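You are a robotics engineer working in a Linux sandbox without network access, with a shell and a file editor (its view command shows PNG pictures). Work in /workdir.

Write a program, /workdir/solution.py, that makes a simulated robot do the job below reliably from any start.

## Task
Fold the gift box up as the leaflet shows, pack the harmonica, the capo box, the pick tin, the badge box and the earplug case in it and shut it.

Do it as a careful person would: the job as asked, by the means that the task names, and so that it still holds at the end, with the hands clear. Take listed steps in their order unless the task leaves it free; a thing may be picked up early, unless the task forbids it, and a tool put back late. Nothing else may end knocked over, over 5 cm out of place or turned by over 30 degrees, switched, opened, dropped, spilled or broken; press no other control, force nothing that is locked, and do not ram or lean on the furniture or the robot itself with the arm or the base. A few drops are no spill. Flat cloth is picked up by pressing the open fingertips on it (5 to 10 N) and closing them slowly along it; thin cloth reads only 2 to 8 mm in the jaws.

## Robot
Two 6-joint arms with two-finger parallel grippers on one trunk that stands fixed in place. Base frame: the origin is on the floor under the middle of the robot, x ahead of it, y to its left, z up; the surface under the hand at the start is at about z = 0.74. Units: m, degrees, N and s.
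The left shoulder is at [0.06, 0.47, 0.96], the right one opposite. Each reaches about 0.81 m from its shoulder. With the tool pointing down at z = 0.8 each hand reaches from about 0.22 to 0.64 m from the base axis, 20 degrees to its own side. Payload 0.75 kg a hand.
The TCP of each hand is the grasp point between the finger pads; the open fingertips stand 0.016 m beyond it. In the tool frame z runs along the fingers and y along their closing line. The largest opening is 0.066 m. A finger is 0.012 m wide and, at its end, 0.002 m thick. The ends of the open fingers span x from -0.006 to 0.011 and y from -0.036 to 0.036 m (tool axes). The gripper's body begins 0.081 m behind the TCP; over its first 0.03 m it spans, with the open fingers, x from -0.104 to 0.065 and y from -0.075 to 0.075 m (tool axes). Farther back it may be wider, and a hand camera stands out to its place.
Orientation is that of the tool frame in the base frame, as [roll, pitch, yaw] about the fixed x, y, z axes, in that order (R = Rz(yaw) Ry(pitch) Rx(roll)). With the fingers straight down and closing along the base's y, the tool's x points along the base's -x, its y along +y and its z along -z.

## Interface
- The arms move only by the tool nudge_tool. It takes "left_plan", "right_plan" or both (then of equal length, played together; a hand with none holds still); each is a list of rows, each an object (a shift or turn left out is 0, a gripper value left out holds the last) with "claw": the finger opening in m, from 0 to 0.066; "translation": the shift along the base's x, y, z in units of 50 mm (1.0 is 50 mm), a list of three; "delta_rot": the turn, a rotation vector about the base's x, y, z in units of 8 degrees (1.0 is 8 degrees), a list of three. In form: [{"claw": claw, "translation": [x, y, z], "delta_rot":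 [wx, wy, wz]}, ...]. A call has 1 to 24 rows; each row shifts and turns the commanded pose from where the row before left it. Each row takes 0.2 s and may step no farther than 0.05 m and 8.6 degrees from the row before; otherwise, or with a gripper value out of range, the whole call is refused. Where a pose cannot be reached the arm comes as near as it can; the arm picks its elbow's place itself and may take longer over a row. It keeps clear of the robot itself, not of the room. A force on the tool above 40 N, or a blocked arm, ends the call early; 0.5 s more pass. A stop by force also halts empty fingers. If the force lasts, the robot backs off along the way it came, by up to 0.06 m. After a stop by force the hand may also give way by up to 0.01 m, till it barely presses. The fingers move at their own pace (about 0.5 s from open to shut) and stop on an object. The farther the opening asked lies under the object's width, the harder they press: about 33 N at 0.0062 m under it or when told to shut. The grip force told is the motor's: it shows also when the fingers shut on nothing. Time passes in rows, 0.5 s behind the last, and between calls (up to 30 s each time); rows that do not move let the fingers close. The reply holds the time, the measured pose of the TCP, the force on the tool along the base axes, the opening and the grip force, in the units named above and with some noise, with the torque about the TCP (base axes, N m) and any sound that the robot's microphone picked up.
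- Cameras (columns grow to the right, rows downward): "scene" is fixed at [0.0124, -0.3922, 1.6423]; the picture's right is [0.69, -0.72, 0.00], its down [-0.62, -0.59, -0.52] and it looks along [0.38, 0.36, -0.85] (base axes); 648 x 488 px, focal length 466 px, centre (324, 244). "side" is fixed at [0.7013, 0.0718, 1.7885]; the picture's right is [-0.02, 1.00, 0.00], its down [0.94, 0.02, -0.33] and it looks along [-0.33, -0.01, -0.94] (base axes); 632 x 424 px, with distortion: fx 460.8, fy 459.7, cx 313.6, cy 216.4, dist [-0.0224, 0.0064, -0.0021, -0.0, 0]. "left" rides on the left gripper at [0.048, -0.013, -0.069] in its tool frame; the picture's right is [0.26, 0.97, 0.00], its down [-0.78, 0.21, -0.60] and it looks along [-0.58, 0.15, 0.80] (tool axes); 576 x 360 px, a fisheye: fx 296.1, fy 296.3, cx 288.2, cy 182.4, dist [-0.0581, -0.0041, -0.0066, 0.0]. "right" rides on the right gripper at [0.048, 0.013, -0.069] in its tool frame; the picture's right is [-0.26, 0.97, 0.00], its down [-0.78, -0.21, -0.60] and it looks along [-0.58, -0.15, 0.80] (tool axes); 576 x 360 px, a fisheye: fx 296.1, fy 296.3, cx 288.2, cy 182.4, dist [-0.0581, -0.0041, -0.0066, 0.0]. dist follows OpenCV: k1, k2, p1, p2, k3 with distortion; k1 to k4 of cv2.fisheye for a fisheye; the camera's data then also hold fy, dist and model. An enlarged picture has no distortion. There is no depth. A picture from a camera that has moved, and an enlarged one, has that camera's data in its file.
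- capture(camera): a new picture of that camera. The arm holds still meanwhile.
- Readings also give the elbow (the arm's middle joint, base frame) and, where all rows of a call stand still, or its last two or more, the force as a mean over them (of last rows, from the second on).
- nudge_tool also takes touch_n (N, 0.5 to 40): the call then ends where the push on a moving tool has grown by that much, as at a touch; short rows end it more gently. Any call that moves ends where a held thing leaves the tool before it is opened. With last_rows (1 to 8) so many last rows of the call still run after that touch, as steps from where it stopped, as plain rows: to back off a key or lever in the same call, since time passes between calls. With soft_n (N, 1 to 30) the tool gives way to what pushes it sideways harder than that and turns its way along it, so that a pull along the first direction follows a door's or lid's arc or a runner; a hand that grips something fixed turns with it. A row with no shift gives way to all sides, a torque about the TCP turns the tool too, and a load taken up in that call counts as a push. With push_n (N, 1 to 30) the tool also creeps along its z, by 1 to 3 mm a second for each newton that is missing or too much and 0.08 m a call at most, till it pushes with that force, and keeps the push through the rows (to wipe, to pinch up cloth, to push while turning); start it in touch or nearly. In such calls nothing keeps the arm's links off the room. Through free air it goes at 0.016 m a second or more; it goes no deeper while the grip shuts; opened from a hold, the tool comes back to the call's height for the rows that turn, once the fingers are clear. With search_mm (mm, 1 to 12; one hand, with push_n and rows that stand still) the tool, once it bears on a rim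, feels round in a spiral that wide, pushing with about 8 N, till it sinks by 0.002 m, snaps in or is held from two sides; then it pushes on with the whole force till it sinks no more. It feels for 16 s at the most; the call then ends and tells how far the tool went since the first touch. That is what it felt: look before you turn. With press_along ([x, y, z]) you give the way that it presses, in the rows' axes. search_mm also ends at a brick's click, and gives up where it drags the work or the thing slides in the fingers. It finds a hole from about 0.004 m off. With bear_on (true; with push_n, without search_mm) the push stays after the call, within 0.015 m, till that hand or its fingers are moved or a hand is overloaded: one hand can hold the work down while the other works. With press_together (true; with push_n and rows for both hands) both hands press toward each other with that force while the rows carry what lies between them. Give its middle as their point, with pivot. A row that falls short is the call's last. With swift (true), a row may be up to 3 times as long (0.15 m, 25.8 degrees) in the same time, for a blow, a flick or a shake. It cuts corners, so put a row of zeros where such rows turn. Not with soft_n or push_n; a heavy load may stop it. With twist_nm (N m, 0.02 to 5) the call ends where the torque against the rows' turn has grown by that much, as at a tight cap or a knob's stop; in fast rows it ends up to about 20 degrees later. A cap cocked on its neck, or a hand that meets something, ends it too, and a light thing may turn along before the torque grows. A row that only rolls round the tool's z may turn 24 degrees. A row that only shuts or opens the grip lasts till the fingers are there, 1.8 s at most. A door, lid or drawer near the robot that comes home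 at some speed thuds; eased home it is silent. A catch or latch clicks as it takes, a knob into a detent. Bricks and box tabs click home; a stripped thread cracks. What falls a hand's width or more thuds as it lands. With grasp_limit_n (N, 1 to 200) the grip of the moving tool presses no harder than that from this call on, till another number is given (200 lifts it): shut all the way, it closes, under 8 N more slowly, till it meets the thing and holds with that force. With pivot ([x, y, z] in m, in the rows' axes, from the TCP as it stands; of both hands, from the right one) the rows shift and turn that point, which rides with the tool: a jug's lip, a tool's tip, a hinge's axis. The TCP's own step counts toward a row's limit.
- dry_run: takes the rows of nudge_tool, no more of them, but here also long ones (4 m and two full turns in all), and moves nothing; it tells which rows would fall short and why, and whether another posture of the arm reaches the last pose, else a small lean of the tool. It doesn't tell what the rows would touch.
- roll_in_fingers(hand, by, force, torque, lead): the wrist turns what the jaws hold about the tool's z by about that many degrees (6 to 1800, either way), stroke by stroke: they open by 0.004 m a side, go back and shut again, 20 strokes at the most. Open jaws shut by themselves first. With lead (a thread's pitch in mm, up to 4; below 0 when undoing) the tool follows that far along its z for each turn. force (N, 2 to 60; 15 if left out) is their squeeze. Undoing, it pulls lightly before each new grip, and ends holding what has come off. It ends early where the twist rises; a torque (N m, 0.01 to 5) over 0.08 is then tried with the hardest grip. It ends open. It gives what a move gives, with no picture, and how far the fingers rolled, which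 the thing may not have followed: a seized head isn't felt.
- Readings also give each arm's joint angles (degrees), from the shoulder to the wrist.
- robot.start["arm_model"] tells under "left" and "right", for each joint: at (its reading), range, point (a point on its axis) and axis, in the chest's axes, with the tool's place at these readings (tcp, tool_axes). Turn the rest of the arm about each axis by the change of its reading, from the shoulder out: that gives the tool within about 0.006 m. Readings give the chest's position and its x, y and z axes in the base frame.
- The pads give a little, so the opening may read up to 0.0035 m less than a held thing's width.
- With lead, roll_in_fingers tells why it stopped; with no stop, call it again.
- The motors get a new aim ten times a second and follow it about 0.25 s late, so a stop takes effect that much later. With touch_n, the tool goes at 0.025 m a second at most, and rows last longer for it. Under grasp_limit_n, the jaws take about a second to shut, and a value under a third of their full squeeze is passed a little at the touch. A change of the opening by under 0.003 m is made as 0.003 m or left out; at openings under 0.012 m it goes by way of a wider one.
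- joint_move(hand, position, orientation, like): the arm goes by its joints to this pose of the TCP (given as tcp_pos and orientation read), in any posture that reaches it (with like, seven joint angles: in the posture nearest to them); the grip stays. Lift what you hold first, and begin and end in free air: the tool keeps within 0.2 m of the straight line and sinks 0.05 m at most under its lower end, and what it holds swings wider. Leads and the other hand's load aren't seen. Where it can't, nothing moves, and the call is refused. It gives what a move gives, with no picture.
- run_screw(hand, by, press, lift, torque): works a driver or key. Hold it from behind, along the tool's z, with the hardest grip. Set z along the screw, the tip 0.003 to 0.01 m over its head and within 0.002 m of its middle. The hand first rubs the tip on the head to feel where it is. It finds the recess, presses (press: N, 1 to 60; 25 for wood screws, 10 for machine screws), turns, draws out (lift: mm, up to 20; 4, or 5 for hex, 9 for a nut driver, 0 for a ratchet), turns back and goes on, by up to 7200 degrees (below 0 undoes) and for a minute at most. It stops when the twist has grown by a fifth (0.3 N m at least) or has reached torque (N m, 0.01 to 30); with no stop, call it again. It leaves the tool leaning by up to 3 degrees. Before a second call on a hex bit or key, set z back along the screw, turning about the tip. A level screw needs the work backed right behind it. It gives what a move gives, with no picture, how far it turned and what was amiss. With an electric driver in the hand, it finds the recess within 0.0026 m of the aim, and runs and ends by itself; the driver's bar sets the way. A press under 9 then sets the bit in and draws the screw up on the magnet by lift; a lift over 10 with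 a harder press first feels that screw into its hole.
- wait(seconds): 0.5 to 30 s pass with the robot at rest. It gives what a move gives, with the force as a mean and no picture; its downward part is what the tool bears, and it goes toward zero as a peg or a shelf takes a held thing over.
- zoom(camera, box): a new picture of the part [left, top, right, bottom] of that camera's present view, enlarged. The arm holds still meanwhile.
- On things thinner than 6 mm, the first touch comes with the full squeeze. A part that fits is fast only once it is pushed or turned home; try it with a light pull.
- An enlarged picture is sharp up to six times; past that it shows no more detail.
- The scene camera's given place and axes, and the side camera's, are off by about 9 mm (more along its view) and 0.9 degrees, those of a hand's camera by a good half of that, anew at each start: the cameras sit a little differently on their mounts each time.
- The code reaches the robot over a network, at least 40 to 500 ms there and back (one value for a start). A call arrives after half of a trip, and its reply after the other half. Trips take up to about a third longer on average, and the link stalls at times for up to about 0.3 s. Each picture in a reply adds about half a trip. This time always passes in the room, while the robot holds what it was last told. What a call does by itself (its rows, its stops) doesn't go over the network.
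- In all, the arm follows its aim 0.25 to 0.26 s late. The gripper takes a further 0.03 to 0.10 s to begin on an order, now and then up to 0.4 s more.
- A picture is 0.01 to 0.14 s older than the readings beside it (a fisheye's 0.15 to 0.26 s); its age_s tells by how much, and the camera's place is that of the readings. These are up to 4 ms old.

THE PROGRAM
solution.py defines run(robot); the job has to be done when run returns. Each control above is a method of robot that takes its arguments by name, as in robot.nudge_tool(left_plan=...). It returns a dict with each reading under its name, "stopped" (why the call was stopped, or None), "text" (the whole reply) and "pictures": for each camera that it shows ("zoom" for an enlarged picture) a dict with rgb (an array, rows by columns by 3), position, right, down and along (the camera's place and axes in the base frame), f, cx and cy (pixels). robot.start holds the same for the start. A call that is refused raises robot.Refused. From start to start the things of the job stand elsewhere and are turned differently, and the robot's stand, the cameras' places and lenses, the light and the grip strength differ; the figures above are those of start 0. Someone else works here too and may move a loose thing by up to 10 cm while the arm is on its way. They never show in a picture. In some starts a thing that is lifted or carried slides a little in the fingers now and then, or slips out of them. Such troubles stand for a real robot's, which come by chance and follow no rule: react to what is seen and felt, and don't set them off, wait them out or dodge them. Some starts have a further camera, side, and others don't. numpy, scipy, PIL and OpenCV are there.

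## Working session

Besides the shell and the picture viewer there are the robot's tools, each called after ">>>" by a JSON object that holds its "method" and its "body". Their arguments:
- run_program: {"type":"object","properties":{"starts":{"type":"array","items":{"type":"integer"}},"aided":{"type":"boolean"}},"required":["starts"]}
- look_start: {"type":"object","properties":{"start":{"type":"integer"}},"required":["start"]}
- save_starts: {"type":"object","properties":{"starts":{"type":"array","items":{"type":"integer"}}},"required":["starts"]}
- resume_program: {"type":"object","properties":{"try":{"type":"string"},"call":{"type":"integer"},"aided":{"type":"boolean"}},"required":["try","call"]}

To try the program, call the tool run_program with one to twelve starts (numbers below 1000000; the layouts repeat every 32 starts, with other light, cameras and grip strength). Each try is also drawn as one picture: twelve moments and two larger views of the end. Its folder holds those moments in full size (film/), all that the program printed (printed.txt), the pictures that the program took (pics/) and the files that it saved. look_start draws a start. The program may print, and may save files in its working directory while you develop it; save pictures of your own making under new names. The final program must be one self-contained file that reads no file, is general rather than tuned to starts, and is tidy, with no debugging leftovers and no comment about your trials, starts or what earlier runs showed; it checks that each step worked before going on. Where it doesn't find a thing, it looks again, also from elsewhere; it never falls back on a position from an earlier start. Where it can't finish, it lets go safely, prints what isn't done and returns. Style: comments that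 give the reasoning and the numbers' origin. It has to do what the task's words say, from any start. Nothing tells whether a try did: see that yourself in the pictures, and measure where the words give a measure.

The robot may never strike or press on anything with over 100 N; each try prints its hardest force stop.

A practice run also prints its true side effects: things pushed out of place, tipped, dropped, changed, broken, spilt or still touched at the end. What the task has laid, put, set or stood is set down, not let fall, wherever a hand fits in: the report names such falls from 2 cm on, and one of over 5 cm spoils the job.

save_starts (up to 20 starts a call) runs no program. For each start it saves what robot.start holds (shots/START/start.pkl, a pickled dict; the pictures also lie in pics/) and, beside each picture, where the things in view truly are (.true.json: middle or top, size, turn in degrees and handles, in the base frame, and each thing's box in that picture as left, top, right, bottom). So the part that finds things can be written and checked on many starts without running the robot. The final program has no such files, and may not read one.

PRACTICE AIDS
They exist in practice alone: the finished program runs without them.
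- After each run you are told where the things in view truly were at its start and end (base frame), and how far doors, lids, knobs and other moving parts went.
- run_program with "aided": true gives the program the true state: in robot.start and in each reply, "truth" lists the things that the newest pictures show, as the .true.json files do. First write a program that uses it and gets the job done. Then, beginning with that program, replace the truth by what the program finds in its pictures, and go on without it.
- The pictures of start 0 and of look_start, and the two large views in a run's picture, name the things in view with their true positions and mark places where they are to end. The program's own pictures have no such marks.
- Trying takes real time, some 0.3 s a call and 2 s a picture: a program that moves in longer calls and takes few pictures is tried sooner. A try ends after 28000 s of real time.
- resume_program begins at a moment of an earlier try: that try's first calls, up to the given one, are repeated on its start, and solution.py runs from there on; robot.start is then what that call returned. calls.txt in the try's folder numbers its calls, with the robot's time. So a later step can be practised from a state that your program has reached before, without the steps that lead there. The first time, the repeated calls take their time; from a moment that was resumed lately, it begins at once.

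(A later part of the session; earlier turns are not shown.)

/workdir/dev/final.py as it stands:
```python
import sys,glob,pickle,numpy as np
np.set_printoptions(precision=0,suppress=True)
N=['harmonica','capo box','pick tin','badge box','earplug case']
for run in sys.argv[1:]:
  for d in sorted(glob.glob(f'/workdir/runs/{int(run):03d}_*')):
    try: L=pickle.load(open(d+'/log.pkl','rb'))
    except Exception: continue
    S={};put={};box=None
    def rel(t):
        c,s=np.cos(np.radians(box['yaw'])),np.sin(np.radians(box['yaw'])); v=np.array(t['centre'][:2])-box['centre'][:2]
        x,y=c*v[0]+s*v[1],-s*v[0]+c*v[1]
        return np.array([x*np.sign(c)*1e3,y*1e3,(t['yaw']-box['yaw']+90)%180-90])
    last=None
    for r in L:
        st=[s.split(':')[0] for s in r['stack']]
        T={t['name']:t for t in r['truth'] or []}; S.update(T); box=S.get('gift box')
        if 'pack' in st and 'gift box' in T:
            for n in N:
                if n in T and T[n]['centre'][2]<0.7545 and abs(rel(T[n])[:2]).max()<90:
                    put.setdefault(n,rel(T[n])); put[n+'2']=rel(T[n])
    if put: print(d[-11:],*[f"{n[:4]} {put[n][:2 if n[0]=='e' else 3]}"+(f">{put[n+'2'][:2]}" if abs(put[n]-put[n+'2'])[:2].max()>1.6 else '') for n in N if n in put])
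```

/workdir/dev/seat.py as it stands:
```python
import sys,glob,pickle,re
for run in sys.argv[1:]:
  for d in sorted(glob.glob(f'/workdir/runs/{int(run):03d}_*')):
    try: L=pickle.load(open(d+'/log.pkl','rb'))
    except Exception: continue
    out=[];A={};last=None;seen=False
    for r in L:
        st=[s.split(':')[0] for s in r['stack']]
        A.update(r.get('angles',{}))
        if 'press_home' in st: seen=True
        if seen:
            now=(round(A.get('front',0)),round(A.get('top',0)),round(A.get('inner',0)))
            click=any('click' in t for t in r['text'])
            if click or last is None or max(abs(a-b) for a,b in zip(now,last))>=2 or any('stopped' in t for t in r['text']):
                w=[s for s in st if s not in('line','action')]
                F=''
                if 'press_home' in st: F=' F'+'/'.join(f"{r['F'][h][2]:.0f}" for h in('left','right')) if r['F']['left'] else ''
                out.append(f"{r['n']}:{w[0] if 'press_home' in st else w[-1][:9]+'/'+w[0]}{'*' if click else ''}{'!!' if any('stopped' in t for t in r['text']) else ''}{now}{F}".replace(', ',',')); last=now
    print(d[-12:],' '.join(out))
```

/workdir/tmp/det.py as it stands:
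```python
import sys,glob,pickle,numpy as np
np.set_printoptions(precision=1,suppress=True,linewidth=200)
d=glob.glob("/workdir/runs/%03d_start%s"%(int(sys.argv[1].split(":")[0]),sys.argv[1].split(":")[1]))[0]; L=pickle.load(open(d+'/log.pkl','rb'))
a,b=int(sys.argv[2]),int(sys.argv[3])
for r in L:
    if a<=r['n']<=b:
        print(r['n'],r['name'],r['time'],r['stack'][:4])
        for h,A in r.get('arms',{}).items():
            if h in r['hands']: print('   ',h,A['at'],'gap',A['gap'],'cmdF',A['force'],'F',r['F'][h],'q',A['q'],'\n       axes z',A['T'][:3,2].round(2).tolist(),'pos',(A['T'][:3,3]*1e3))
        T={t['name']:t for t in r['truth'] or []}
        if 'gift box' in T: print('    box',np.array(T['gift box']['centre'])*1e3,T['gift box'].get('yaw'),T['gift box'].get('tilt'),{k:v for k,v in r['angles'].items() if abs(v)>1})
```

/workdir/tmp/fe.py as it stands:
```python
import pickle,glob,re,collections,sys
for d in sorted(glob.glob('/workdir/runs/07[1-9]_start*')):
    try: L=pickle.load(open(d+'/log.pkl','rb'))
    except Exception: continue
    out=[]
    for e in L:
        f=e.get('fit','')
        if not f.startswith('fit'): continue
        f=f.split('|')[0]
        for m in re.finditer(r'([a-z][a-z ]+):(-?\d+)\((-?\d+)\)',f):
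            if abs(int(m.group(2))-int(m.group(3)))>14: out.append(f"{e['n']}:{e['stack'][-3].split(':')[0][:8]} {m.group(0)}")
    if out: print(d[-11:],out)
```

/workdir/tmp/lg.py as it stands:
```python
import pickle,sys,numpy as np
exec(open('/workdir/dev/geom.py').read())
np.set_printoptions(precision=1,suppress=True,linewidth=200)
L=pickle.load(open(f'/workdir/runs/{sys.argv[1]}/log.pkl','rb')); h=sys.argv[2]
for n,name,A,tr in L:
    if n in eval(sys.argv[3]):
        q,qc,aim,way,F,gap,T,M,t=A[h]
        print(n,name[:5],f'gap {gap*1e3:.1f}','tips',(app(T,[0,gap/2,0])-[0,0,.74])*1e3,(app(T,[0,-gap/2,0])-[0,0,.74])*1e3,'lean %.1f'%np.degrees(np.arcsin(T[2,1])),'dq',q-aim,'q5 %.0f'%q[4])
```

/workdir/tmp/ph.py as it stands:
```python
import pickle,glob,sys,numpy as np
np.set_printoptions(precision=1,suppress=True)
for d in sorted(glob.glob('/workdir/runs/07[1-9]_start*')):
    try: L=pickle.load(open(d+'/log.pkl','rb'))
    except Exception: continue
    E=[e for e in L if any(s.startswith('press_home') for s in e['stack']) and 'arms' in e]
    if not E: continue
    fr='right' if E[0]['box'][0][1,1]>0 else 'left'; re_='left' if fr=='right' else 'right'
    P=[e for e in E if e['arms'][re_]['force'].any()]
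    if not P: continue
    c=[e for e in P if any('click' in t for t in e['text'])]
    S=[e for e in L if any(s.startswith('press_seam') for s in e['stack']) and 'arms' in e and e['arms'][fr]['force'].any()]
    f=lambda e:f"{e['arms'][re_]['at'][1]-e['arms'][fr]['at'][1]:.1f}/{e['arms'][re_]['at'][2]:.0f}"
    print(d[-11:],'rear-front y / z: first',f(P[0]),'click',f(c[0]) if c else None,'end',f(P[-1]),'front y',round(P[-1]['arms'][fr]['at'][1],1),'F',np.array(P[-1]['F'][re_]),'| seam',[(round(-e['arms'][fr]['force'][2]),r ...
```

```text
truly, at the start (base frame, m): gift box middle [0.462, -0.079, 0.741], turned 25.0 degrees; harmonica middle [0.668, -0.356, 0.75], turned 85.0 degrees; gift box inside top [0.462, -0.077, 0.743], turned 25.0 degrees; capo box middle [0.523, -0.396, 0.75], turned -106.0 degrees; pick tin middle [0.383, -0.327, 0.749], turned -124.0 degrees; badge box middle [0.368, 0.432, 0.749], turned 126.0 degrees; earplug case middle [0.353, 0.301, 0.75], turned -6.0 degrees; gift box left front ear middle [0.394, -0.223, 0.741], turned to -0.0 degrees (shut 90.0, open 0.0); gift box lid middle [0.378, 0.104, 0.741], turned to 0.0 degrees (shut 90.0, open 0.0); gift box left side middle [0.351, -0.13, 0.741], turned to 0.0 degrees (shut 90.0, open 0.0); gift box left lid wing middle [0.275, 0.06, 0.741], turned to 0.0 degrees (shut 90.0, open 0.0); gift box back wall middle [0.419, 0.015, 0.741], turned to -0.0 degrees (shut 90.0, open 0.0); gift box front wall middle [0.506, -0.172, 0.741], turned to -0.0 degrees (shut 90.0, open 0.0); gift box wall top middle [0.518, -0.199, 0.741], turned to -0.0 degrees (shut 90.0, open 0.0); gift box left back ear middle [0.308, -0.037, 0.741], turned to 0.0 degrees (shut 90.0, open 0.0); gift box inner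 wall middle [0.531, -0.226, 0.741], turned to -0.0 degrees (shut 90.0, open 0.0)
truly, at the end (base frame, m): gift box middle [0.377, -0.002, 0.741], turned 1.0 degrees; harmonica middle [0.343, 0.047, 0.753], turned 180.0 degrees; gift box inside top [0.377, 0.0, 0.743], turned 1.0 degrees; capo box middle [0.345, 0.011, 0.753], turned -178.0 degrees; pick tin middle [0.425, -0.03, 0.752], turned 0.0 degrees; badge box middle [0.352, -0.041, 0.752], turned -178.0 degrees; earplug case middle [0.427, 0.023, 0.753], turned 138.0 degrees; gift box wall top middle [0.379, -0.075, 0.795], turned to 89.0 degrees (shut 90.0, open 0.0); gift box left front ear middle [0.311, -0.076, 0.768], turned to 89.6 degrees (shut 90.0, open 0.0); gift box front wall middle [0.379, -0.079, 0.768], turned to 89.5 degrees (shut 90.0, open 0.0); gift box left back ear middle [0.309, 0.07, 0.768], turned to 89.5 degrees (shut 90.0, open 0.0); gift box inner wall middle [0.379, -0.072, 0.769], turned to 90.2 degrees (shut 90.0, open 0.0); gift box lid flap middle [0.379, -0.067, 0.772], turned to 87.4 degrees (shut 90.0, open 0.0); gift box back wall middle [0.376, 0.076, 0.768], turned to 87.6 degrees (shut 90.0, open 0.0); gift box right front ear middle [0.446, -0.074, 0.768], turned to 89.6 degrees (shut 90.0, open 0.0); gift box right back ear middle [0.444, 0.073, 0.768], turned to 89.5 degrees (shut 90.0, open 0.0)
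truly, parts that move: gift box left front ear turns from 90 (shut) to 0 (open) degrees: -0 at the start, -65.2 to 143.3 on the way, 89.6 at the end; gift box lid turns from 90 (shut) to 0 (open) degrees: 0 at the start, -0.9 to 92.3 on the way, 92.3 at the end; gift box left side turns from 90 (shut) to 0 (open) degrees: 0 at the start, 0 to 158.3 on the way, 89.5 at the end; gift box left lid wing turns from 90 (shut) to 0 (open) degrees: 0 at the start, 0 to 158.6 on the way, 89.5 at the end; gift box back wall turns from 90 (shut) to 0 (open) degrees: -0 at the start, -1.7 to 90.7 on the way, 87.6 at the end; gift box front wall turns from 90 (shut) to 0 (open) degrees: -0 at the start, -0.1 to 90.6 on the way, 89.5 at the end; gift box wall top turns from 90 (shut) to 0 (open) degrees: -0 at the start, -0.1 to 92.3 on the way, 89 at the end; gift box left back ear turns from 90 (shut) to 0 (open) degrees: 0 at the start, -65.5 to 145.2 on the way, 89.5 at the end
[0@0] [1@52] [2@97] raise the near side: not done yet
[3@344] [4@369] 415 !! ['heard: click, click']
[5@423] [6@456] [7@656] slide the box: not done yet
[8@719] [9@754] [10@776] [11@801] [12@825] [13@851] DONE 901

start 84: the program ran to its end; ended at 1992 s after 908 calls; force stops 1, the hardest at 40 N; side effects: none; picture: runs/075_start84/film.png
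truly, at the start (base frame, m): gift box middle [0.398, -0.081, 0.741], turned 169.0 degrees; harmonica middle [0.535, -0.384, 0.75], turned -123.0 degrees; gift box inside top [0.397, -0.083, 0.743], turned 169.0 degrees; capo box middle [0.502, -0.543, 0.75], turned -59.0 degrees; pick tin middle [0.335, -0.491, 0.749], turned 43.0 degrees; badge box middle [0.404, 0.256, 0.749], turned -165.0 degrees; earplug case middle [0.442, 0.389, 0.75], turned -57.0 degrees; gift box right front ear middle [0.297, 0.044, 0.741], turned to -0.0 degrees (shut 90.0, open 0.0); gift box lid middle [0.358, -0.278, 0.741], turned to 0.0 degrees (shut 90.0, open 0.0); gift box wall top middle [0.424, 0.049, 0.741], turned to -0.0 degrees (shut 90.0, open 0.0); gift box front wall middle [0.418, 0.02, 0.741], turned to -0.0 degrees (shut 90.0, open 0.0); gift box inner wall middle [0.43, 0.078, 0.741], turned to -0.0 degrees (shut 90.0, open 0.0); gift box lid flap middle [0.339, -0.37, 0.741], turned to 0.0 degrees (shut 90.0, open 0.0); gift box left lid wing middle [0.467, -0.304, 0.741], turned to 0.0 degrees (shut 90.0, open 0.0); gift box right side middle [0.277, -0.057, 0.741], turned to 0.0 degrees (shut 90.0, open 0.0); gift box right lid wing middle [0.247, -0.259, 0.741], turned to 0.0 degrees (shut 90.0, open 0.0)
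truly, at the end (base frame, m): gift box middle [0.378, 0.014, 0.741], turned 180.0 degrees; harmonica middle [0.347, -0.036, 0.753], turned -179.0 degrees; gift box inside top [0.378, 0.012, 0.743], turned 180.0 degrees; capo box middle [0.345, 0.0, 0.753], turned 1.0 degrees; pick tin middle [0.427, 0.036, 0.752], turned 180.0 degrees; earplug case middle [0.438, -0.02, 0.753], turned -158.0 degrees; gift box wall top middle [0.378, 0.087, 0.795], turned to 76.9 degrees (shut 90.0, open 0.0); gift box right front ear middle [0.311, 0.087, 0.768], turned to 89.6 degrees (shut 90.0, open 0.0); gift box front wall middle [0.378, 0.091, 0.768], turned to 89.6 degrees (shut 90.0, open 0.0); gift box inner wall middle [0.378, 0.084, 0.77], turned to 102.1 degrees (shut 90.0, open 0.0); gift box lid flap middle [0.378, 0.079, 0.773], turned to 87.7 degrees (shut 90.0, open 0.0); gift box right back ear middle [0.311, -0.06, 0.768], turned to 89.4 degrees (shut 90.0, open 0.0); gift box back wall middle [0.378, -0.064, 0.768], turned to 87.6 degrees (shut 90.0, open 0.0); gift box left front ear middle [0.446, 0.087, 0.768], turned to 89.6 degrees (shut 90.0, open 0.0); gift box left back ear middle [0.446, -0.06, 0.768], turned to 89.6 degrees (shut 90.0, open 0.0); gift box right side middle [0.281, 0.014, 0.768], turned to 89.3 degrees (shut 90.0, open 0.0)
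truly, parts that move: gift box right front ear turns from 90 (shut) to 0 (open) degrees: -0 at the start, -67.5 to 143.2 on the way, 89.6 at the end; gift box lid turns from 90 (shut) to 0 (open) degrees: 0 at the start, -0.4 to 92 on the way, 92 at the end; gift box wall top turns from 90 (shut) to 0 (open) degrees: -0 at the start, -1.3 to 80.2 on the way, 76.9 at the end; gift box front wall turns from 90 (shut) to 0 (open) degrees: -0 at the start, -0.1 to 90.6 on the way, 89.6 at the end; gift box inner wall turns from 90 (shut) to 0 (open) degrees: -0 at the start, -0 to 125.8 on the way, 102.1 at the end; gift box lid flap turns from 90 (shut) to 0 (open) degrees: 0 at the start, 0 to 125.5 on the way, 87.7 at the end; gift box left lid wing turns from 90 (shut) to 0 (open) degrees: 0 at the start, 0 to 160 on the way, 95 at the end; gift box right side turns from 90 (shut) to 0 (open) degrees: 0 at the start, 0 to 159.1 on the way, 89.3 at the end
[0@0] [1@56] move the earplug case: the earplug case is not between the fingers
[2@122] slide the box: not done yet
184 !! ['stopped in row 2 (left hand): the force on the tool passed i']
raise the near side: stopped in row 2 (left hand): the force on the tool passed its limit at 40 N (the readings are from after the stop); the commanded pose is now the measured one
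raise the near side: not done yet
[3@371] [4@396] 444 !! ['heard: click, click']
[5@453] [6@486] [7@688] [8@734] [9@759] [10@784] [11@811] [12@835] [13@858] DONE 908

start 94: the program ran to its end; ended at 1903 s after 880 calls; force stops 0; side effects: none; picture: runs/075_start94/film.png
truly, at the start (base frame, m): gift box middle [0.458, 0.116, 0.741], turned 177.0 degrees; harmonica middle [0.637, -0.349, 0.75], turned 158.0 degrees; gift box inside top [0.458, 0.114, 0.743], turned 177.0 degrees; capo box middle [0.428, -0.397, 0.75], turned -171.0 degrees; pick tin middle [0.506, -0.28, 0.749], turned -166.0 degrees; badge box middle [0.36, 0.41, 0.749], turned 125.0 degrees; earplug case middle [0.622, 0.3, 0.75], turned -144.0 degrees; gift box right lid wing middle [0.336, -0.083, 0.741], turned to 0.0 degrees (shut 90.0, open 0.0); gift box right side middle [0.335, 0.122, 0.741], turned to 0.0 degrees (shut 90.0, open 0.0); gift box right back ear middle [0.33, 0.02, 0.741], turned to 0.0 degrees (shut 90.0, open 0.0); gift box lid flap middle [0.443, -0.178, 0.741], turned to 0.0 degrees (shut 90.0, open 0.0); gift box lid middle [0.448, -0.085, 0.741], turned to 0.0 degrees (shut 90.0, open 0.0); gift box right front ear middle [0.34, 0.224, 0.741], turned to -0.0 degrees (shut 90.0, open 0.0); gift box back wall middle [0.453, 0.013, 0.741], turned to -0.0 degrees (shut 90.0, open 0.0); gift box front wall middle [0.463, 0.219, 0.741], turned to -0.0 degrees (shut 90.0, open 0.0); gift box wall top middle [0.464, 0.249, 0.741], turned to -0.0 degrees (shut 90.0, open 0.0)
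truly, at the end (base frame, m): gift box middle [0.38, 0.017, 0.741], turned 180.0 degrees; harmonica middle [0.352, -0.035, 0.753], turned 178.0 degrees; gift box inside top [0.38, 0.015, 0.743], turned 180.0 degrees; capo box middle [0.344, 0.004, 0.753], turned 179.0 degrees; pick tin middle [0.427, 0.041, 0.752], turned 179.0 degrees; badge box middle [0.348, 0.055, 0.752], turned 180.0 degrees; earplug case middle [0.435, -0.018, 0.753], turned -170.0 degrees; gift box wall top middle [0.38, 0.09, 0.795], turned to 90.4 degrees (shut 90.0, open 0.0); gift box right front ear middle [0.313, 0.091, 0.768], turned to 89.6 degrees (shut 90.0, open 0.0); gift box front wall middle [0.38, 0.093, 0.768], turned to 89.5 degrees (shut 90.0, open 0.0); gift box inner wall middle [0.38, 0.086, 0.768], turned to 88.8 degrees (shut 90.0, open 0.0); gift box lid flap middle [0.38, 0.082, 0.772], turned to 87.3 degrees (shut 90.0, open 0.0); gift box right back ear middle [0.312, -0.056, 0.768], turned to 89.5 degrees (shut 90.0, open 0.0); gift box left front ear middle [0.448, 0.089, 0.768], turned to 89.6 degrees (shut 90.0, open 0.0); gift box back wall middle [0.379, -0.061, 0.768], turned to 87.6 degrees (shut 90.0, open 0.0); gift box right side middle [0.283, 0.017, 0.768], turned to 89.6 degrees (shut 90.0, open 0.0)
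truly, parts that move: gift box right lid wing turns from 90 (shut) to 0 (open) degrees: 0 at the start, 0 to 159.3 on the way, 89.8 at the end; gift box right side turns from 90 (shut) to 0 (open) degrees: 0 at the start, 0 to 155.2 on the way, 89.6 at the end; gift box right back ear turns from 90 (shut) to 0 (open) degrees: 0 at the start, -55.3 to 144.8 on the way, 89.5 at the end; gift box lid flap turns from 90 (shut) to 0 (open) degrees: 0 at the start, 0 to 128.8 on the way, 87.3 at the end; gift box lid turns from 90 (shut) to 0 (open) degrees: 0 at the start, -0.9 to 92.5 on the way, 92.5 at the end; gift box right front ear turns from 90 (shut) to 0 (open) degrees: -0 at the start, -54.9 to 143.4 on the way, 89.6 at the end; gift box back wall turns from 90 (shut) to 0 (open) degrees: -0 at the start, -1.4 to 90.5 on the way, 87.6 at the end; gift box front wall turns from 90 (shut) to 0 (open) degrees: -0 at the start, -0.1 to 90.6 on the way, 89.5 at the end
[0@0] [1@60] move the pick tin: the pick tin is not between the fingers
[2@124] [3@355] [4@380] 428 !! ['heard: click, click']
[5@436] [6@469] [7@664] [8@710] [9@737] [10@759] [11@782] [12@808] [13@831] DONE 880

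start 107: the program ran to its end; ended at 1828 s after 888 calls; force stops 0; side effects: none; picture: runs/075_start107/film.png
truly, at the start (base frame, m): gift box middle [0.341, -0.051, 0.741], turned 25.0 degrees; harmonica middle [0.368, -0.439, 0.75], turned 80.0 degrees; gift box inside top [0.34, -0.049, 0.743], turned 25.0 degrees; capo box middle [0.542, -0.294, 0.75], turned -102.0 degrees; pick tin middle [0.255, -0.318, 0.749], turned 55.0 degrees; badge box middle [0.381, 0.385, 0.749], turned 78.0 degrees; earplug case middle [0.469, 0.343, 0.75], turned 127.0 degrees; gift box inner wall middle [0.409, -0.198, 0.741], turned to -0.0 degrees (shut 90.0, open 0.0); gift box wall top middle [0.397, -0.172, 0.741], turned to -0.0 degrees (shut 90.0, open 0.0); gift box front wall middle [0.384, -0.145, 0.741], turned to -0.0 degrees (shut 90.0, open 0.0); gift box back wall middle [0.297, 0.043, 0.741], turned to -0.0 degrees (shut 90.0, open 0.0); gift box lid middle [0.255, 0.131, 0.741], turned to -0.0 degrees (shut 90.0, open 0.0); gift box right front ear middle [0.495, -0.092, 0.741], turned to -0.0 degrees (shut 90.0, open 0.0); gift box left front ear middle [0.272, -0.196, 0.741], turned to -0.0 degrees (shut 90.0, open 0.0); gift box right back ear middle [0.409, 0.094, 0.741], turned to 0.0 degrees (shut 90.0, open 0.0); gift box right lid wing middle [0.356, 0.182, 0.741], turned to 0.0 degrees (shut 90.0, open 0.0)
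truly, at the end (base frame, m): gift box middle [0.39, -0.01, 0.741], turned 0.0 degrees; harmonica middle [0.346, 0.043, 0.753], turned -1.0 degrees; gift box inside top [0.39, -0.008, 0.743], turned 0.0 degrees; capo box middle [0.352, 0.005, 0.753], turned 178.0 degrees; pick tin middle [0.439, -0.036, 0.752], turned 178.0 degrees; badge box middle [0.354, -0.044, 0.752], turned -179.0 degrees; earplug case middle [0.428, 0.025, 0.753], turned -132.0 degrees; gift box wall top middle [0.39, -0.083, 0.795], turned to 77.7 degrees (shut 90.0, open 0.0); gift box left front ear middle [0.322, -0.083, 0.768], turned to 89.6 degrees (shut 90.0, open 0.0); gift box front wall middle [0.39, -0.086, 0.768], turned to 89.6 degrees (shut 90.0, open 0.0); gift box inner wall middle [0.39, -0.079, 0.77], turned to 101.4 degrees (shut 90.0, open 0.0); gift box lid flap middle [0.39, -0.075, 0.773], turned to 87.8 degrees (shut 90.0, open 0.0); gift box left back ear middle [0.323, 0.064, 0.768], turned to 89.5 degrees (shut 90.0, open 0.0); gift box back wall middle [0.391, 0.068, 0.768], turned to 87.6 degrees (shut 90.0, open 0.0); gift box right front ear middle [0.457, -0.083, 0.768], turned to 89.6 degrees (shut 90.0, open 0.0); gift box left side middle [0.293, -0.009, 0.768], turned to 89.3 degrees (shut 90.0, open 0.0)
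truly, parts that move: gift box inner wall turns from 90 (shut) to 0 (open) degrees: -0 at the start, -0 to 125.1 on the way, 101.4 at the end; gift box wall top turns from 90 (shut) to 0 (open) degrees: -0 at the start, -1 to 79.6 on the way, 77.7 at the end; gift box front wall turns from 90 (shut) to 0 (open) degrees: -0 at the start, -0.1 to 90.6 on the way, 89.6 at the end; gift box back wall turns from 90 (shut) to 0 (open) degrees: -0 at the start, -2.2 to 90.7 on the way, 87.6 at the end; gift box lid turns from 90 (shut) to 0 (open) degrees: -0 at the start, -2.8 to 91.9 on the way, 91.9 at the end; gift box right front ear turns from 90 (shut) to 0 (open) degrees: -0 at the start, -66.6 to 144.7 on the way, 89.6 at the end; gift box left front ear turns from 90 (shut) to 0 (open) degrees: -0 at the start, -60.2 to 142.7 on the way, 89.6 at the end; gift box right back ear turns from 90 (shut) to 0 (open) degrees: 0 at the start, -66.9 to 155.2 on the way, 89.1 at the end
[0@0] [1@56] [2@77] slide the box: not done yet
raise the near side: not done yet
raise the inner: not done yet
[3@350] [4@375] 424 !! ['heard: click, click']
[5@432] [6@465] [7@664] [8@710] [9@736] [10@761] [11@783] [12@812] [13@838] DONE 888
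```

```bash
cd /workdir; python3 tmp/ph.py | tail -12; python3 dev/seat.py 75 | sed 's/.*claw\*/claw*/' | cut -c1-200; python3 dev/final.py 75; python3 tmp/fe.py | grep 075 | cut -c1-250
```

```text
75_start107 rear-front y / z: first 128.1/2 click 5.5/57 end -2.3/58 front y -72.2 F [ 0.1 -4.4 25.8] | seam [(12, 16)]
075_start67 rear-front y / z: first 128.5/4 click 6.9/57 end -1.3/60 front y -71.7 F [ 3.7 -8.1 24.8] | seam [(12, 15)]
075_start68 rear-front y / z: first 127.0/4 click 4.2/58 end 0.0/58 front y -72.3 F [ 2.7 -7.7 28. ] | seam [(12, 18)]
075_start69 rear-front y / z: first 126.4/4 click 3.0/59 end -4.0/61 front y -68.4 F [ 1.3 -0.6 23.9] | seam [(12, 16)]
075_start71 rear-front y / z: first 126.4/4 click 4.3/58 end -2.9/59 front y -71.4 F [ 3.2 -8.7 26.1] | seam [(12, 18)]
075_start72 rear-front y / z: first 126.3/4 click 2.7/59 end -4.2/60 front y -72.3 F [ 3.6 -8.4 24.4] | seam [(12, 17)]
075_start73 rear-front y / z: first 127.7/4 click 4.6/57 end -0.0/57 front y -72.9 F [ 1.1 -0.2 25.8] | seam [(12, 18)]
075_start74 rear-front y / z: first 130.5/3 click 4.0/56 end -3.4/57 front y -71.6 F [  4.6 -12.3  24.3] | seam [(12, 16)]
075_start76 rear-front y / z: first 129.9/3 click 5.3/59 end -1.5/59 front y -71.5 F [ 3.3 -7.3 27.3] | seam [(12, 14)]
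075_start80 rear-front y / z: first 127.0/4 click 3.0/58 end 0.2/58 front y -71.5 F [ 2.2 -4.4 24.7] | seam [(12, 14)]
075_start84 rear-front y / z: first 131.5/3 click 3.4/56 end -2.3/56 front y -70.6 F [ 3.8 10.6 24.6] | seam [(12, 17)]
075_start94 rear-front y / z: first 128.4/4 click 3.5/59 end 0.0/58 front y -71.2 F [ 2.3  3.2 27.2] | seam [(12, 16)]
claw*(90,80,100) F23/4 463:fold_back/claw(90,78,101)
claw*(90,80,100) F19/1 465:push(91,81,98) F24/-0 499:fold_back/claw(90,80,100)
claw*(90,79,100) F22/4 418:push(90,81,98) F26/4 419:wait(90,86,94) F27/3 420:push(90,90,90) F28/3 421:wait(90,94,86) F28/2 422:rise(90,92,87) F-8/2 696:fold_wing/go(90,91,89) 789:raise_bac/lift_lid(90
claw*(90,80,99) F22/-0 690:fold_wing/drag(90,78,100)
claw*(90,79,100) F24/5 426:wait(90,81,100) F26/2 429:fold_back/fold_back_ears(90,79,100)
claw*(90,79,100) F20/3 432:wait(90,81,99) F24/2 435:fold_back/fold_back_ears(90,79,100)
claw*(90,80,100) F20/6 449:wait(91,87,93) F24/4 451:wait(90,92,88) F26/3 474:fold_back/back_ear(90,91,90) 484:fold_back/claw(90,89,90)
claw*(90,80,100) F22/4 447:fold_back/claw(90,78,101)
claw*(90,79,100) F24/-0 465:wait(90,90,91) F26/-0 467:wait(90,94,86) F27/-0 470:fold_back/fold_back_ears(90,92,87) 753:raise_bac/lift_lid(90,88,91)
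claw*(90,79,100) F22/0 419:wait(91,87,93) F22/-1 420:push(91,89,91) F25/-1 421:wait(90,92,88) F25/-1 435:fold_back/back_ear(90,91,90) 454:fold_back/claw(90,89,90)
claw*(90,80,100) F0/20 651:fold_wing/go(90,78,100) 713:raise_bac/lift_lid(90,77,102)
claw*(91,79,100) F-0/23 431:push(90,81,98) F0/26 432:wait(90,88,92) F0/25 433:push(91,90,90) F1/28 434:wait(90,94,87) F0/27 435:rise(90,92,87) F-1/-8 628:fold_wing/go(90,91,89)
75_start107 harm [-24.  49.   1.]>[-44.  53.] capo [-32.  11.   0.]>[-38.  15.] pick [ 50. -25.  -2.] badg [-32. -37.  -1.]>[-36. -34.] earp [40. 33.]>[38. 35.]
075_start67 harm [-24.  48.  -1.] capo [-36.   8.  -1.]>[-38.  13.] pick [ 47. -23.   1.]>[ 46. -25.] badg [-32. -37.   1.] earp [58. 35.]
075_start68 harm [-29.  46.   1.]>[-32.  50.] capo [-35.   8.   0.]>[-37.  13.] pick [ 50. -22.   1.] badg [-27. -37.   1.] earp [47. 33.]
075_start69 harm [-19.  46.   0.]>[-19.  50.] capo [-38.   8.  -1.]>[-39.  18.] pick [ 47. -25.   0.]>[ 48. -19.] badg [-33. -42.   1.]>[-32. -30.] earp [53. 26.]
075_start71 harm [-28.  51.   0.]>[-28.  48.] capo [-41.   9.   0.]>[-39.  11.] pick [ 48. -24.   1.]>[ 49. -26.] badg [-31. -39.   1.] earp [58. 31.]
075_start72 harm [-27.  46.   1.] capo [-39.   6.   0.]>[-40.   8.] pick [ 48. -18.   1.]>[ 48. -25.] badg [-23. -41.   1.] earp [59. 32.]
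075_start73 harm [-28.  47.   1.] capo [-31.   5.   0.]>[-31.   8.] pick [ 49. -24.   0.] badg [-21. -40.   0.] earp [58. 29.]
075_start74 harm [-25.  50.   4.] capo [-34.   6.   0.]>[-36.  13.] pick [ 40. -24.  -1.] badg [-27. -40.   2.] earp [55. 33.]
075_start76 harm [-29.  50.   0.]>[-44.  50.] capo [-32.   9.   0.]>[-35.  16.] pick [ 51. -25.   1.]>[ 49. -27.] badg [-28. -39.   1.]>[-32. -33.] earp [39. 29.]
075_start80 harm [-29.  47.  -1.]>[-34.  50.] capo [-30.   9.   0.]>[-33.  13.] pick [ 48. -29.  -1.] badg [-26. -39.   1.] earp [51. 25.]
075_start84 harm [-30.  49.   1.] capo [-34.   6.   0.]>[-33.  14.] pick [ 49. -23.   0.] badg [-25. -35.   1.] earp [60. 33.]
075_start94 harm [-27.  49.  -3.]>[-27.  52.] capo [-37.   9.  -1.]>[-36.  14.] pick [ 48. -26.   1.] badg [-32. -36.   0.] earp [56. 33.]
075_start67 ['475:locate near back ear:-46(-28)', '998:opening back:88(41)', '1008:locate back:88(41)']
075_start69 ['439:look inner:102(71)', '439:look top:3(35)', '951:opening back:88(29)']
075_start71 ['346:stands far back ear:-9(-29)', '679:stands flap:102(76)', '911:opening back:88(41)']
075_start72 ['352:stands far back ear:-7(-22)', '897:opening back:88(40)']
075_start73 ['549:raised near wing:-1(58)', '922:opening back:88(40)']
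075_start74 ['923:opening back:89(41)']
075_start76 ['957:opening back:88(39)']
075_start80 ['314:stands near back ear:-20(-36)', '890:opening back:88(38)']
075_start84 ['341:stands near back ear:-22(-38)', '371:stands far back ear:-9(-26)', '897:opening back:88(41)']
```

```bash
cd /workdir && python3 lg.py 75:69 412 474 | grep -v "/wait  $" | cut -c1-200; python3 tmp/det.py 75:69 420 425 | cut -c1-250
```

```text
/workdir/runs/075_start69 1 962
412 roll/follow r[4 -63 34] e[4 2 4] g30 near side:86 inner:126 top:13 front:90 near front ear:90 far front ear:90 far back ear:-35 far side:87 <gift 388 -48 741 1 0> 
413 roll/follow r[5 -68 30] e[5 3 12] g20 top:31 
414 roll/follow r[5 -71 27] e[5 3 11] g12 inner:123 top:48 
415 roll_front_wall/roll r[5 -73 26] e[5 0 10] g8 top:57 
416 roll_front_wall/press_home r[5 -73 24] e[2 -0 12] g8 inner:120 top:60 
417 press_home/rise l[3 57 76] e[-0 2 -6] g0  <gift 387 -44 742 2 0> 
418 roll_front_wall/press_home l[-98 53 100] e[2 0 -4] g0 near back ear:-33 near side:88 
419 roll_front_wall/press_home l[-73 -47 95] e[2 0 6] g0  
420 roll_front_wall/press_home l[-64 -69 69] e[1 -2 2] g0  
421 press_home/settle l[-65 -66 64] e[0 1 -3] g0  
422 press_home/settle l[-64 -66 64] e[1 1 -3] g0  
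423 roll_front_wall/press_home l[-63 -67 61] e[2 0 2] g0  
424 press_home/push l[-63 -66 61] e[0 0 0] g0 inner:117 top:63  stopped in row 8 (left hand): the force on the tool passed i
425 press_home/rise l[-62 -68 78] e[1 -1 7] g0  
426 roll_front_wall/press_home l[-102 51 124] e[-2 -2 5] g0  
427 roll_front_wall/claw r[6 -69 24] e[0 0 -0] g66 inner:72 top:35 front:57 near front ear:86 far front ear:86 
428 roll_front_wall/rise r[5 -70 106] e[-1 -1 2] g66 front:52 
429 back_off/push r[6 -70 107] e[-0 -0 3] g66  
430 back_off/claw r[6 -70 107] e[-0 -0 3] g66  
431 back_off/draw_back r[10 -70 125] e[-1 -0 1] g66  
432 back_off/draw_back r[17 -70 149] e[0 -0 2] g66  
433 back_off/rise r[17 -71 187] e[-0 -1 -1] g66  
434 hold/go l[-1 59 24] e[-1 -3 12] g0  
435 roll_front_wall/hold l[3 59 5] e[3 -3 3] g0  
436 hold/push l[3 59 4] e[3 -3 2] g0  
437 roll_front_wall/go r[1 -110 129] e[1 0 -1] g66  
439 roll_front_wall  fit 0.94 moved [-0.1  6.8] off [2.6 2.1] -0.3 front:52(52) inner:102(71) top:3(35)
440 roll/go r[0 -118 65] e[0 2 3] g66  
441 roll_front_wall/roll r[-3 -112 41] e[-3 0 -1] g66  
442 roll/follow r[4 -69 52] e[4 -1 1] g48 front:81 near front ear:89 far front ear:89 
443 roll/follow r[4 -67 41] e[4 -1 -0] g48 inner:81 front:75 
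444 roll/follow r[2 -65 38] e[2 0 2] g42 inner:84 top:40 front:80 
445 roll/follow r[2 -66 32] e[2 0 3] g32 inner:97 top:45 front:88 
446 roll/follow   stopped in row 4 (right hand): the held thing left the tool;
447 roll/follow l[3 55 4] e[1 0 2] g0 inner:113 top:52 <gift 387 -41 741 3 0> 
448 roll/follow   stopped in row 4 (right hand): the held thing left the tool;
449 roll/follow l[2 56 4] e[1 0 2] g0 inner:120 top:56 front:90 
450 roll_front_wall/roll r[4 -73 21] e[4 -0 5] g8 top:58 
451 roll_front_wall/press_home r[3 -73 21] e[0 0 9] g8  
452 press_home/rise l[4 52 86] e[2 -3 4] g0  <gift 387 -37 742 3 0> 
453 roll_front_wall/press_home l[-98 52 108] e[2 -1 4] g0  
454 roll_front_wall/press_home l[-74 -47 98] e[1 0 9] g0  
455 roll_front_wall/press_home l[-64 -67 71] e[1 -0 4] g0  
456 press_home/settle l[-63 -67 66] e[2 0 -1] g0  
457 press_home/settle l[-64 -65 64] e[1 2 -3] g0  
458 roll_front_wall/press_home l[-64 -69 65] e[1 -2 6] g0  
459 press_home/push l[-65 -67 62] e[0 -1 3] g0  
460 press_home/claw r[5 -69 21] e[2 4 9] g8 top:60 
461 press_home/claw r[4 -68 21] e[1 5 9] g13 inner:108 top:69 
462 press_home/claw r[4 -68 21] e[1 5 9] g8 inner:110 
463 press_home/claw r[4 -69 21] e[1 4 9] g13 inner:102 top:77 
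464 press_home/claw r[4 -68 21] e[1 5 9] g8 top:79 
465 press_home/claw r[4 -68 21] e[1 5 9] g13 inner:99  heard: click, click
466 press_home/rise l[-66 -65 63] e[-1 2 -1] g0  
467 roll_front_wall/press_home l[-63 -75 67] e[2 -3 9] g0  
468 press_home/push l[-64 -73 61] e[1 -1 3] g0  
470 press_home/push l[-64 -73 61] e[1 -1 3] g0  
472 press_home/rise l[-65 -73 67] e[0 -1 -1] g0  <gift 388 -34 742 2 0> 
473 roll_front_wall/press_home l[-100 53 119] e[-0 -0 -0] g0  
474 fold_back_ears r[-4 -68 14] e[1 3 2] g13  
420 nudge_tool 897.2 ['line:463', 'press_home:1401', 'action:1816', 'roll_front_wall:1822']
    left [-64.1 -69.3  69. ] gap 0.0 cmdF [0. 0. 0.] F [-7.6, 23.5, 3.3] q [ 72.4  50.6  62.8 -32.8  43.3  -1.8] 
       axes z [0.49, -0.34, -0.8] pos [ 326.5 -116.9  807.9]
    box [387. -44. 742.] 2.0 0 {'near back ear': -33.0, 'near side': 87.9, 'inner': 119.5, 'top': 60.0, 'front': 90.5, 'near front ear': 90.0, 'far front ear': 90.0, 'far side': 87.9}
421 nudge_tool 898.1 ['settle:475', 'press_home:1402', 'action:1816', 'roll_front_wall:1822']
    left [-64.9 -66.5  64.2] gap 0.0 cmdF [0. 0. 0.] F [7.0, -25.5, -5.2] q [ 72.3  50.6  63.6 -32.5  42.9  -0.7] 
       axes z [0.48, -0.33, -0.81] pos [ 325.7 -114.1  803.1]
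    box [387. -44. 742.] 2.0 0 {'near back ear': -33.0, 'near side': 87.9, 'inner': 119.5, 'top': 60.0, 'front': 90.5, 'near front ear': 90.0, 'far front ear': 90.0, 'far side': 87.9}
422 nudge_tool 899.0 ['settle:475', 'press_home:1402', 'action:1816', 'roll_front_wall:1822']
    left [-64.1 -66.3  64.3] gap 0.0 cmdF [0. 0. 0.] F [6.0, -22.4, -7.6] q [ 72.2  50.6  63.6 -32.5  42.9  -1.3] 
       axes z [0.48, -0.33, -0.81] pos [ 326.6 -113.9  803.1]
    box [387. -44. 742.] 2.0 0 {'near back ear': -33.0, 'near side': 87.9, 'inner': 119.5, 'top': 60.0, 'front': 90.5, 'near front ear': 90.0, 'far front ear': 90.0, 'far side': 87.9}
423 nudge_tool 900.0 ['line:463', 'press_home:1403', 'action:1816', 'roll_front_wall:1822']
    left [-63.1 -66.8  61.2] gap 0.0 cmdF [0. 0. 0.] F [-1.0, 1.0, 5.3] q [ 72.2  50.9  63.9 -33.7  42.1  -0.2] 
       axes z [0.49, -0.34, -0.8] pos [ 327.5 -114.4  800.1]
    box [387. -44. 742.] 2.0 0 {'near back ear': -33.0, 'near side': 87.9, 'inner': 119.5, 'top': 60.0, 'front': 90.5, 'near front ear': 90.0, 'far front ear': 90.0, 'far side': 88.0}
424 nudge_tool 902.7 ['push:467', 'press_home:1405', 'action:1816', 'roll_front_wall:1822']
    left [-62.9 -66.3  60.7] gap 0.0 cmdF [0. 0. 0.] F [-2.1, 9.5, 0.8] q [ 72.2  50.6  64.7 -34.4  41.2  -0.1] 
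       axes z [0.49, -0.35, -0.8] pos [ 327.7 -113.9  799.6]
    box [388. -43. 741.] 2.0 0 {'near back ear': -33.0, 'near side': 88.0, 'inner': 117.0, 'top': 62.6, 'front': 90.4, 'near front ear': 89.9, 'far front ear': 89.9, 'far side': 88.0}
425 nudge_tool 903.6 ['line:463', 'rise:981', 'press_home:1421', 'action:1816']
    left [-62.2 -67.8  78. ] gap 0.0 cmdF [0. 0. 0.] F [0.4, 3.3, -8.1] q [ 72.2  49.1  64.3 -33.4  42.4  -1.7] 
       axes z [0.49, -0.35, -0.8] pos [ 328.5 -115.4  816.9]
    box [388. -43. 741.] 2.0 0 {'near back ear': -33.0, 'near side': 88.1, 'inner': 117.1, 'top': 62.6, 'front': 90.4, 'near front ear': 89.9, 'far front ear': 89.9, 'far side': 88.1}
```

```bash
cd /workdir && ls && wc -l src/* && grep -n "def press_home" -A 75 src/f_folds.py
```

```text
dev
lg.py
mk.sh
mockall.sh
mont.py
pics
runs
shots
solution.py
src
start0
t.sh
tmp
  254 src/a_geometry.py
  242 src/b_motion.py
  316 src/c_blank.py
   90 src/d_things.py
  238 src/e_bench.py
  408 src/f_folds.py
  183 src/g_carry.py
  192 src/h_job.py
 1923 total
245:    def press_home(self):
246-        """The rear hand presses on the roll while the front hand squeezes and eases it, which walks the two tabs down
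247-        into their slots; each clicks. A firmer push then seats the roll, so that the flap will have room behind it."""
248-        front, rear = self.front, self.rear
249-
250-        def at(offset):
251-            return self.tips(spot + offset, (0.6, -0.42, -1), TO_FRONT)
252-
253-        self.line(front, self.tips((3, -73, 12), (-0.25, 0, -1), AWAY), angle=4)  # makes room for the other gripper
254-        self.rise(rear, 0.08)
255-        spot = np.array([-65, self.local(front.now()[:3, 3])[1] + 3, 59])
256-        self.move(rear, rear.swing(at((-35, 120, 45))), free=True)  # the wrist turns well clear of the other gripper
257-        try:
258-            self.line(rear, at((-10, 20, 30)), free=True)
259-            self.line(rear, at((0, 0, 8)), step=0.01, free=True)
260-            self.settle(rear)
261-            self.line(rear, at((0, 0, 0)), step=0.004)
262-            rear.contact = np.zeros(3)
263-            self.push(rear, 28, rows=8)
264-            for squeeze in range(10):
265-                self.claw(front, 0)
266-                self.claw(front, 13)
267-                if self.clicks >= 2:
268-                    break
269-                if squeeze == 3:
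270-                    self.push(rear, 33)
271-            self.rise(rear, 0.005)  # the sinking roll has carried the finger toward its inner edge
272-            self.line(rear, at((0, -5, 5)), at((0, -5, -1)), step=0.004)
273-            for newtons, seconds in ((31, 5), (34, 14)):
274-                self.push(rear, newtons, rows=8)
275-                self.wait(seconds)
276-        finally:
277-            if self.clicks >= 2:
278-                self.box.angle.update(front=90, top=90, inner=90)
279-            self.rise(rear, 0.01)
280-            self.line(rear, at((-30, 60, 60)), at((-35, 120, 60)))
281-
282-    def back_ear(self, side):
283-        """Pushes a back ear round with the shut fingertips."""
284-        arm, name = self.rear, WHICH[side] + 'back ear'
285-        hinge = np.array([96.5 * side, 73.3, 38])
286-        along, top = self.outward(arm, hinge, 27 if side == FAR else 15), (-0.3, 1, 0) if side == FAR else TO_FRONT
287-        axes = self.box.T[:3, :3].T @ self.tips(hinge, along, top)[:3, :3]
288-        ends = np.array([finger_point(finger, True, back, 0, edge)  # what of the fingers is below the ear's top
289-                         for finger, back, edge in product((1, -1), (0, 16), (1, -1))]) @ axes.T
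290-
291-        def at(angle, off=0):
292-            c, s = cos_sin(angle)
293-            normal = np.array([side * c, s, 0])
294-            foremost = ends[(ends @ normal).argmin()] * (1, 1, 0)
295-            return self.tips(hinge + 36 * np.array([-side * s, c, 0]) + normal * (1.5 + off) - foremost, along, top)
296-
297-        def action():
298-            start = self.box.angle[name]
299-            self.go(arm, at(start, 12), 0)
300-            self.line(arm, *map(at, np.arange(148, start, -12)[::-1]), step=0.012)
301-            self.wait(20)
302-            self.line(arm, *map(at, np.linspace(148, 90, 5)), at(90, 10), step=0.015)
303-            self.rise(arm, 0.05)
304-            self.box.angle[name] = 90
305-
306-        self.attempt(f'fold the {name} in', arm, action, lambda: self.bent(arm, 130, name, 62))
307-
308-    def lift_lid(self):
309-        """Bends the back wall up by the near wing, so that a hand can get under the lid."""
310-        arm = self.rear
311-
312-        def at(angle, up=0):
313-            (place, axes), (c, s) = self.on_panel('lid', (-91.8, 192, 24 + up), {'back': angle}), cos_sin(38)
314-            return self.tips(place, axes @ (0, -s, -c), axes @ TO_FRONT)
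315-
316-        start = self.box.angle['back']
317-        self.go(arm, at(start), 30)
318-        self.claw(arm, 0, limit=20)
319-        if arm.gap < 1:
320-            raise Trouble('the wing is not between the fingers')
```

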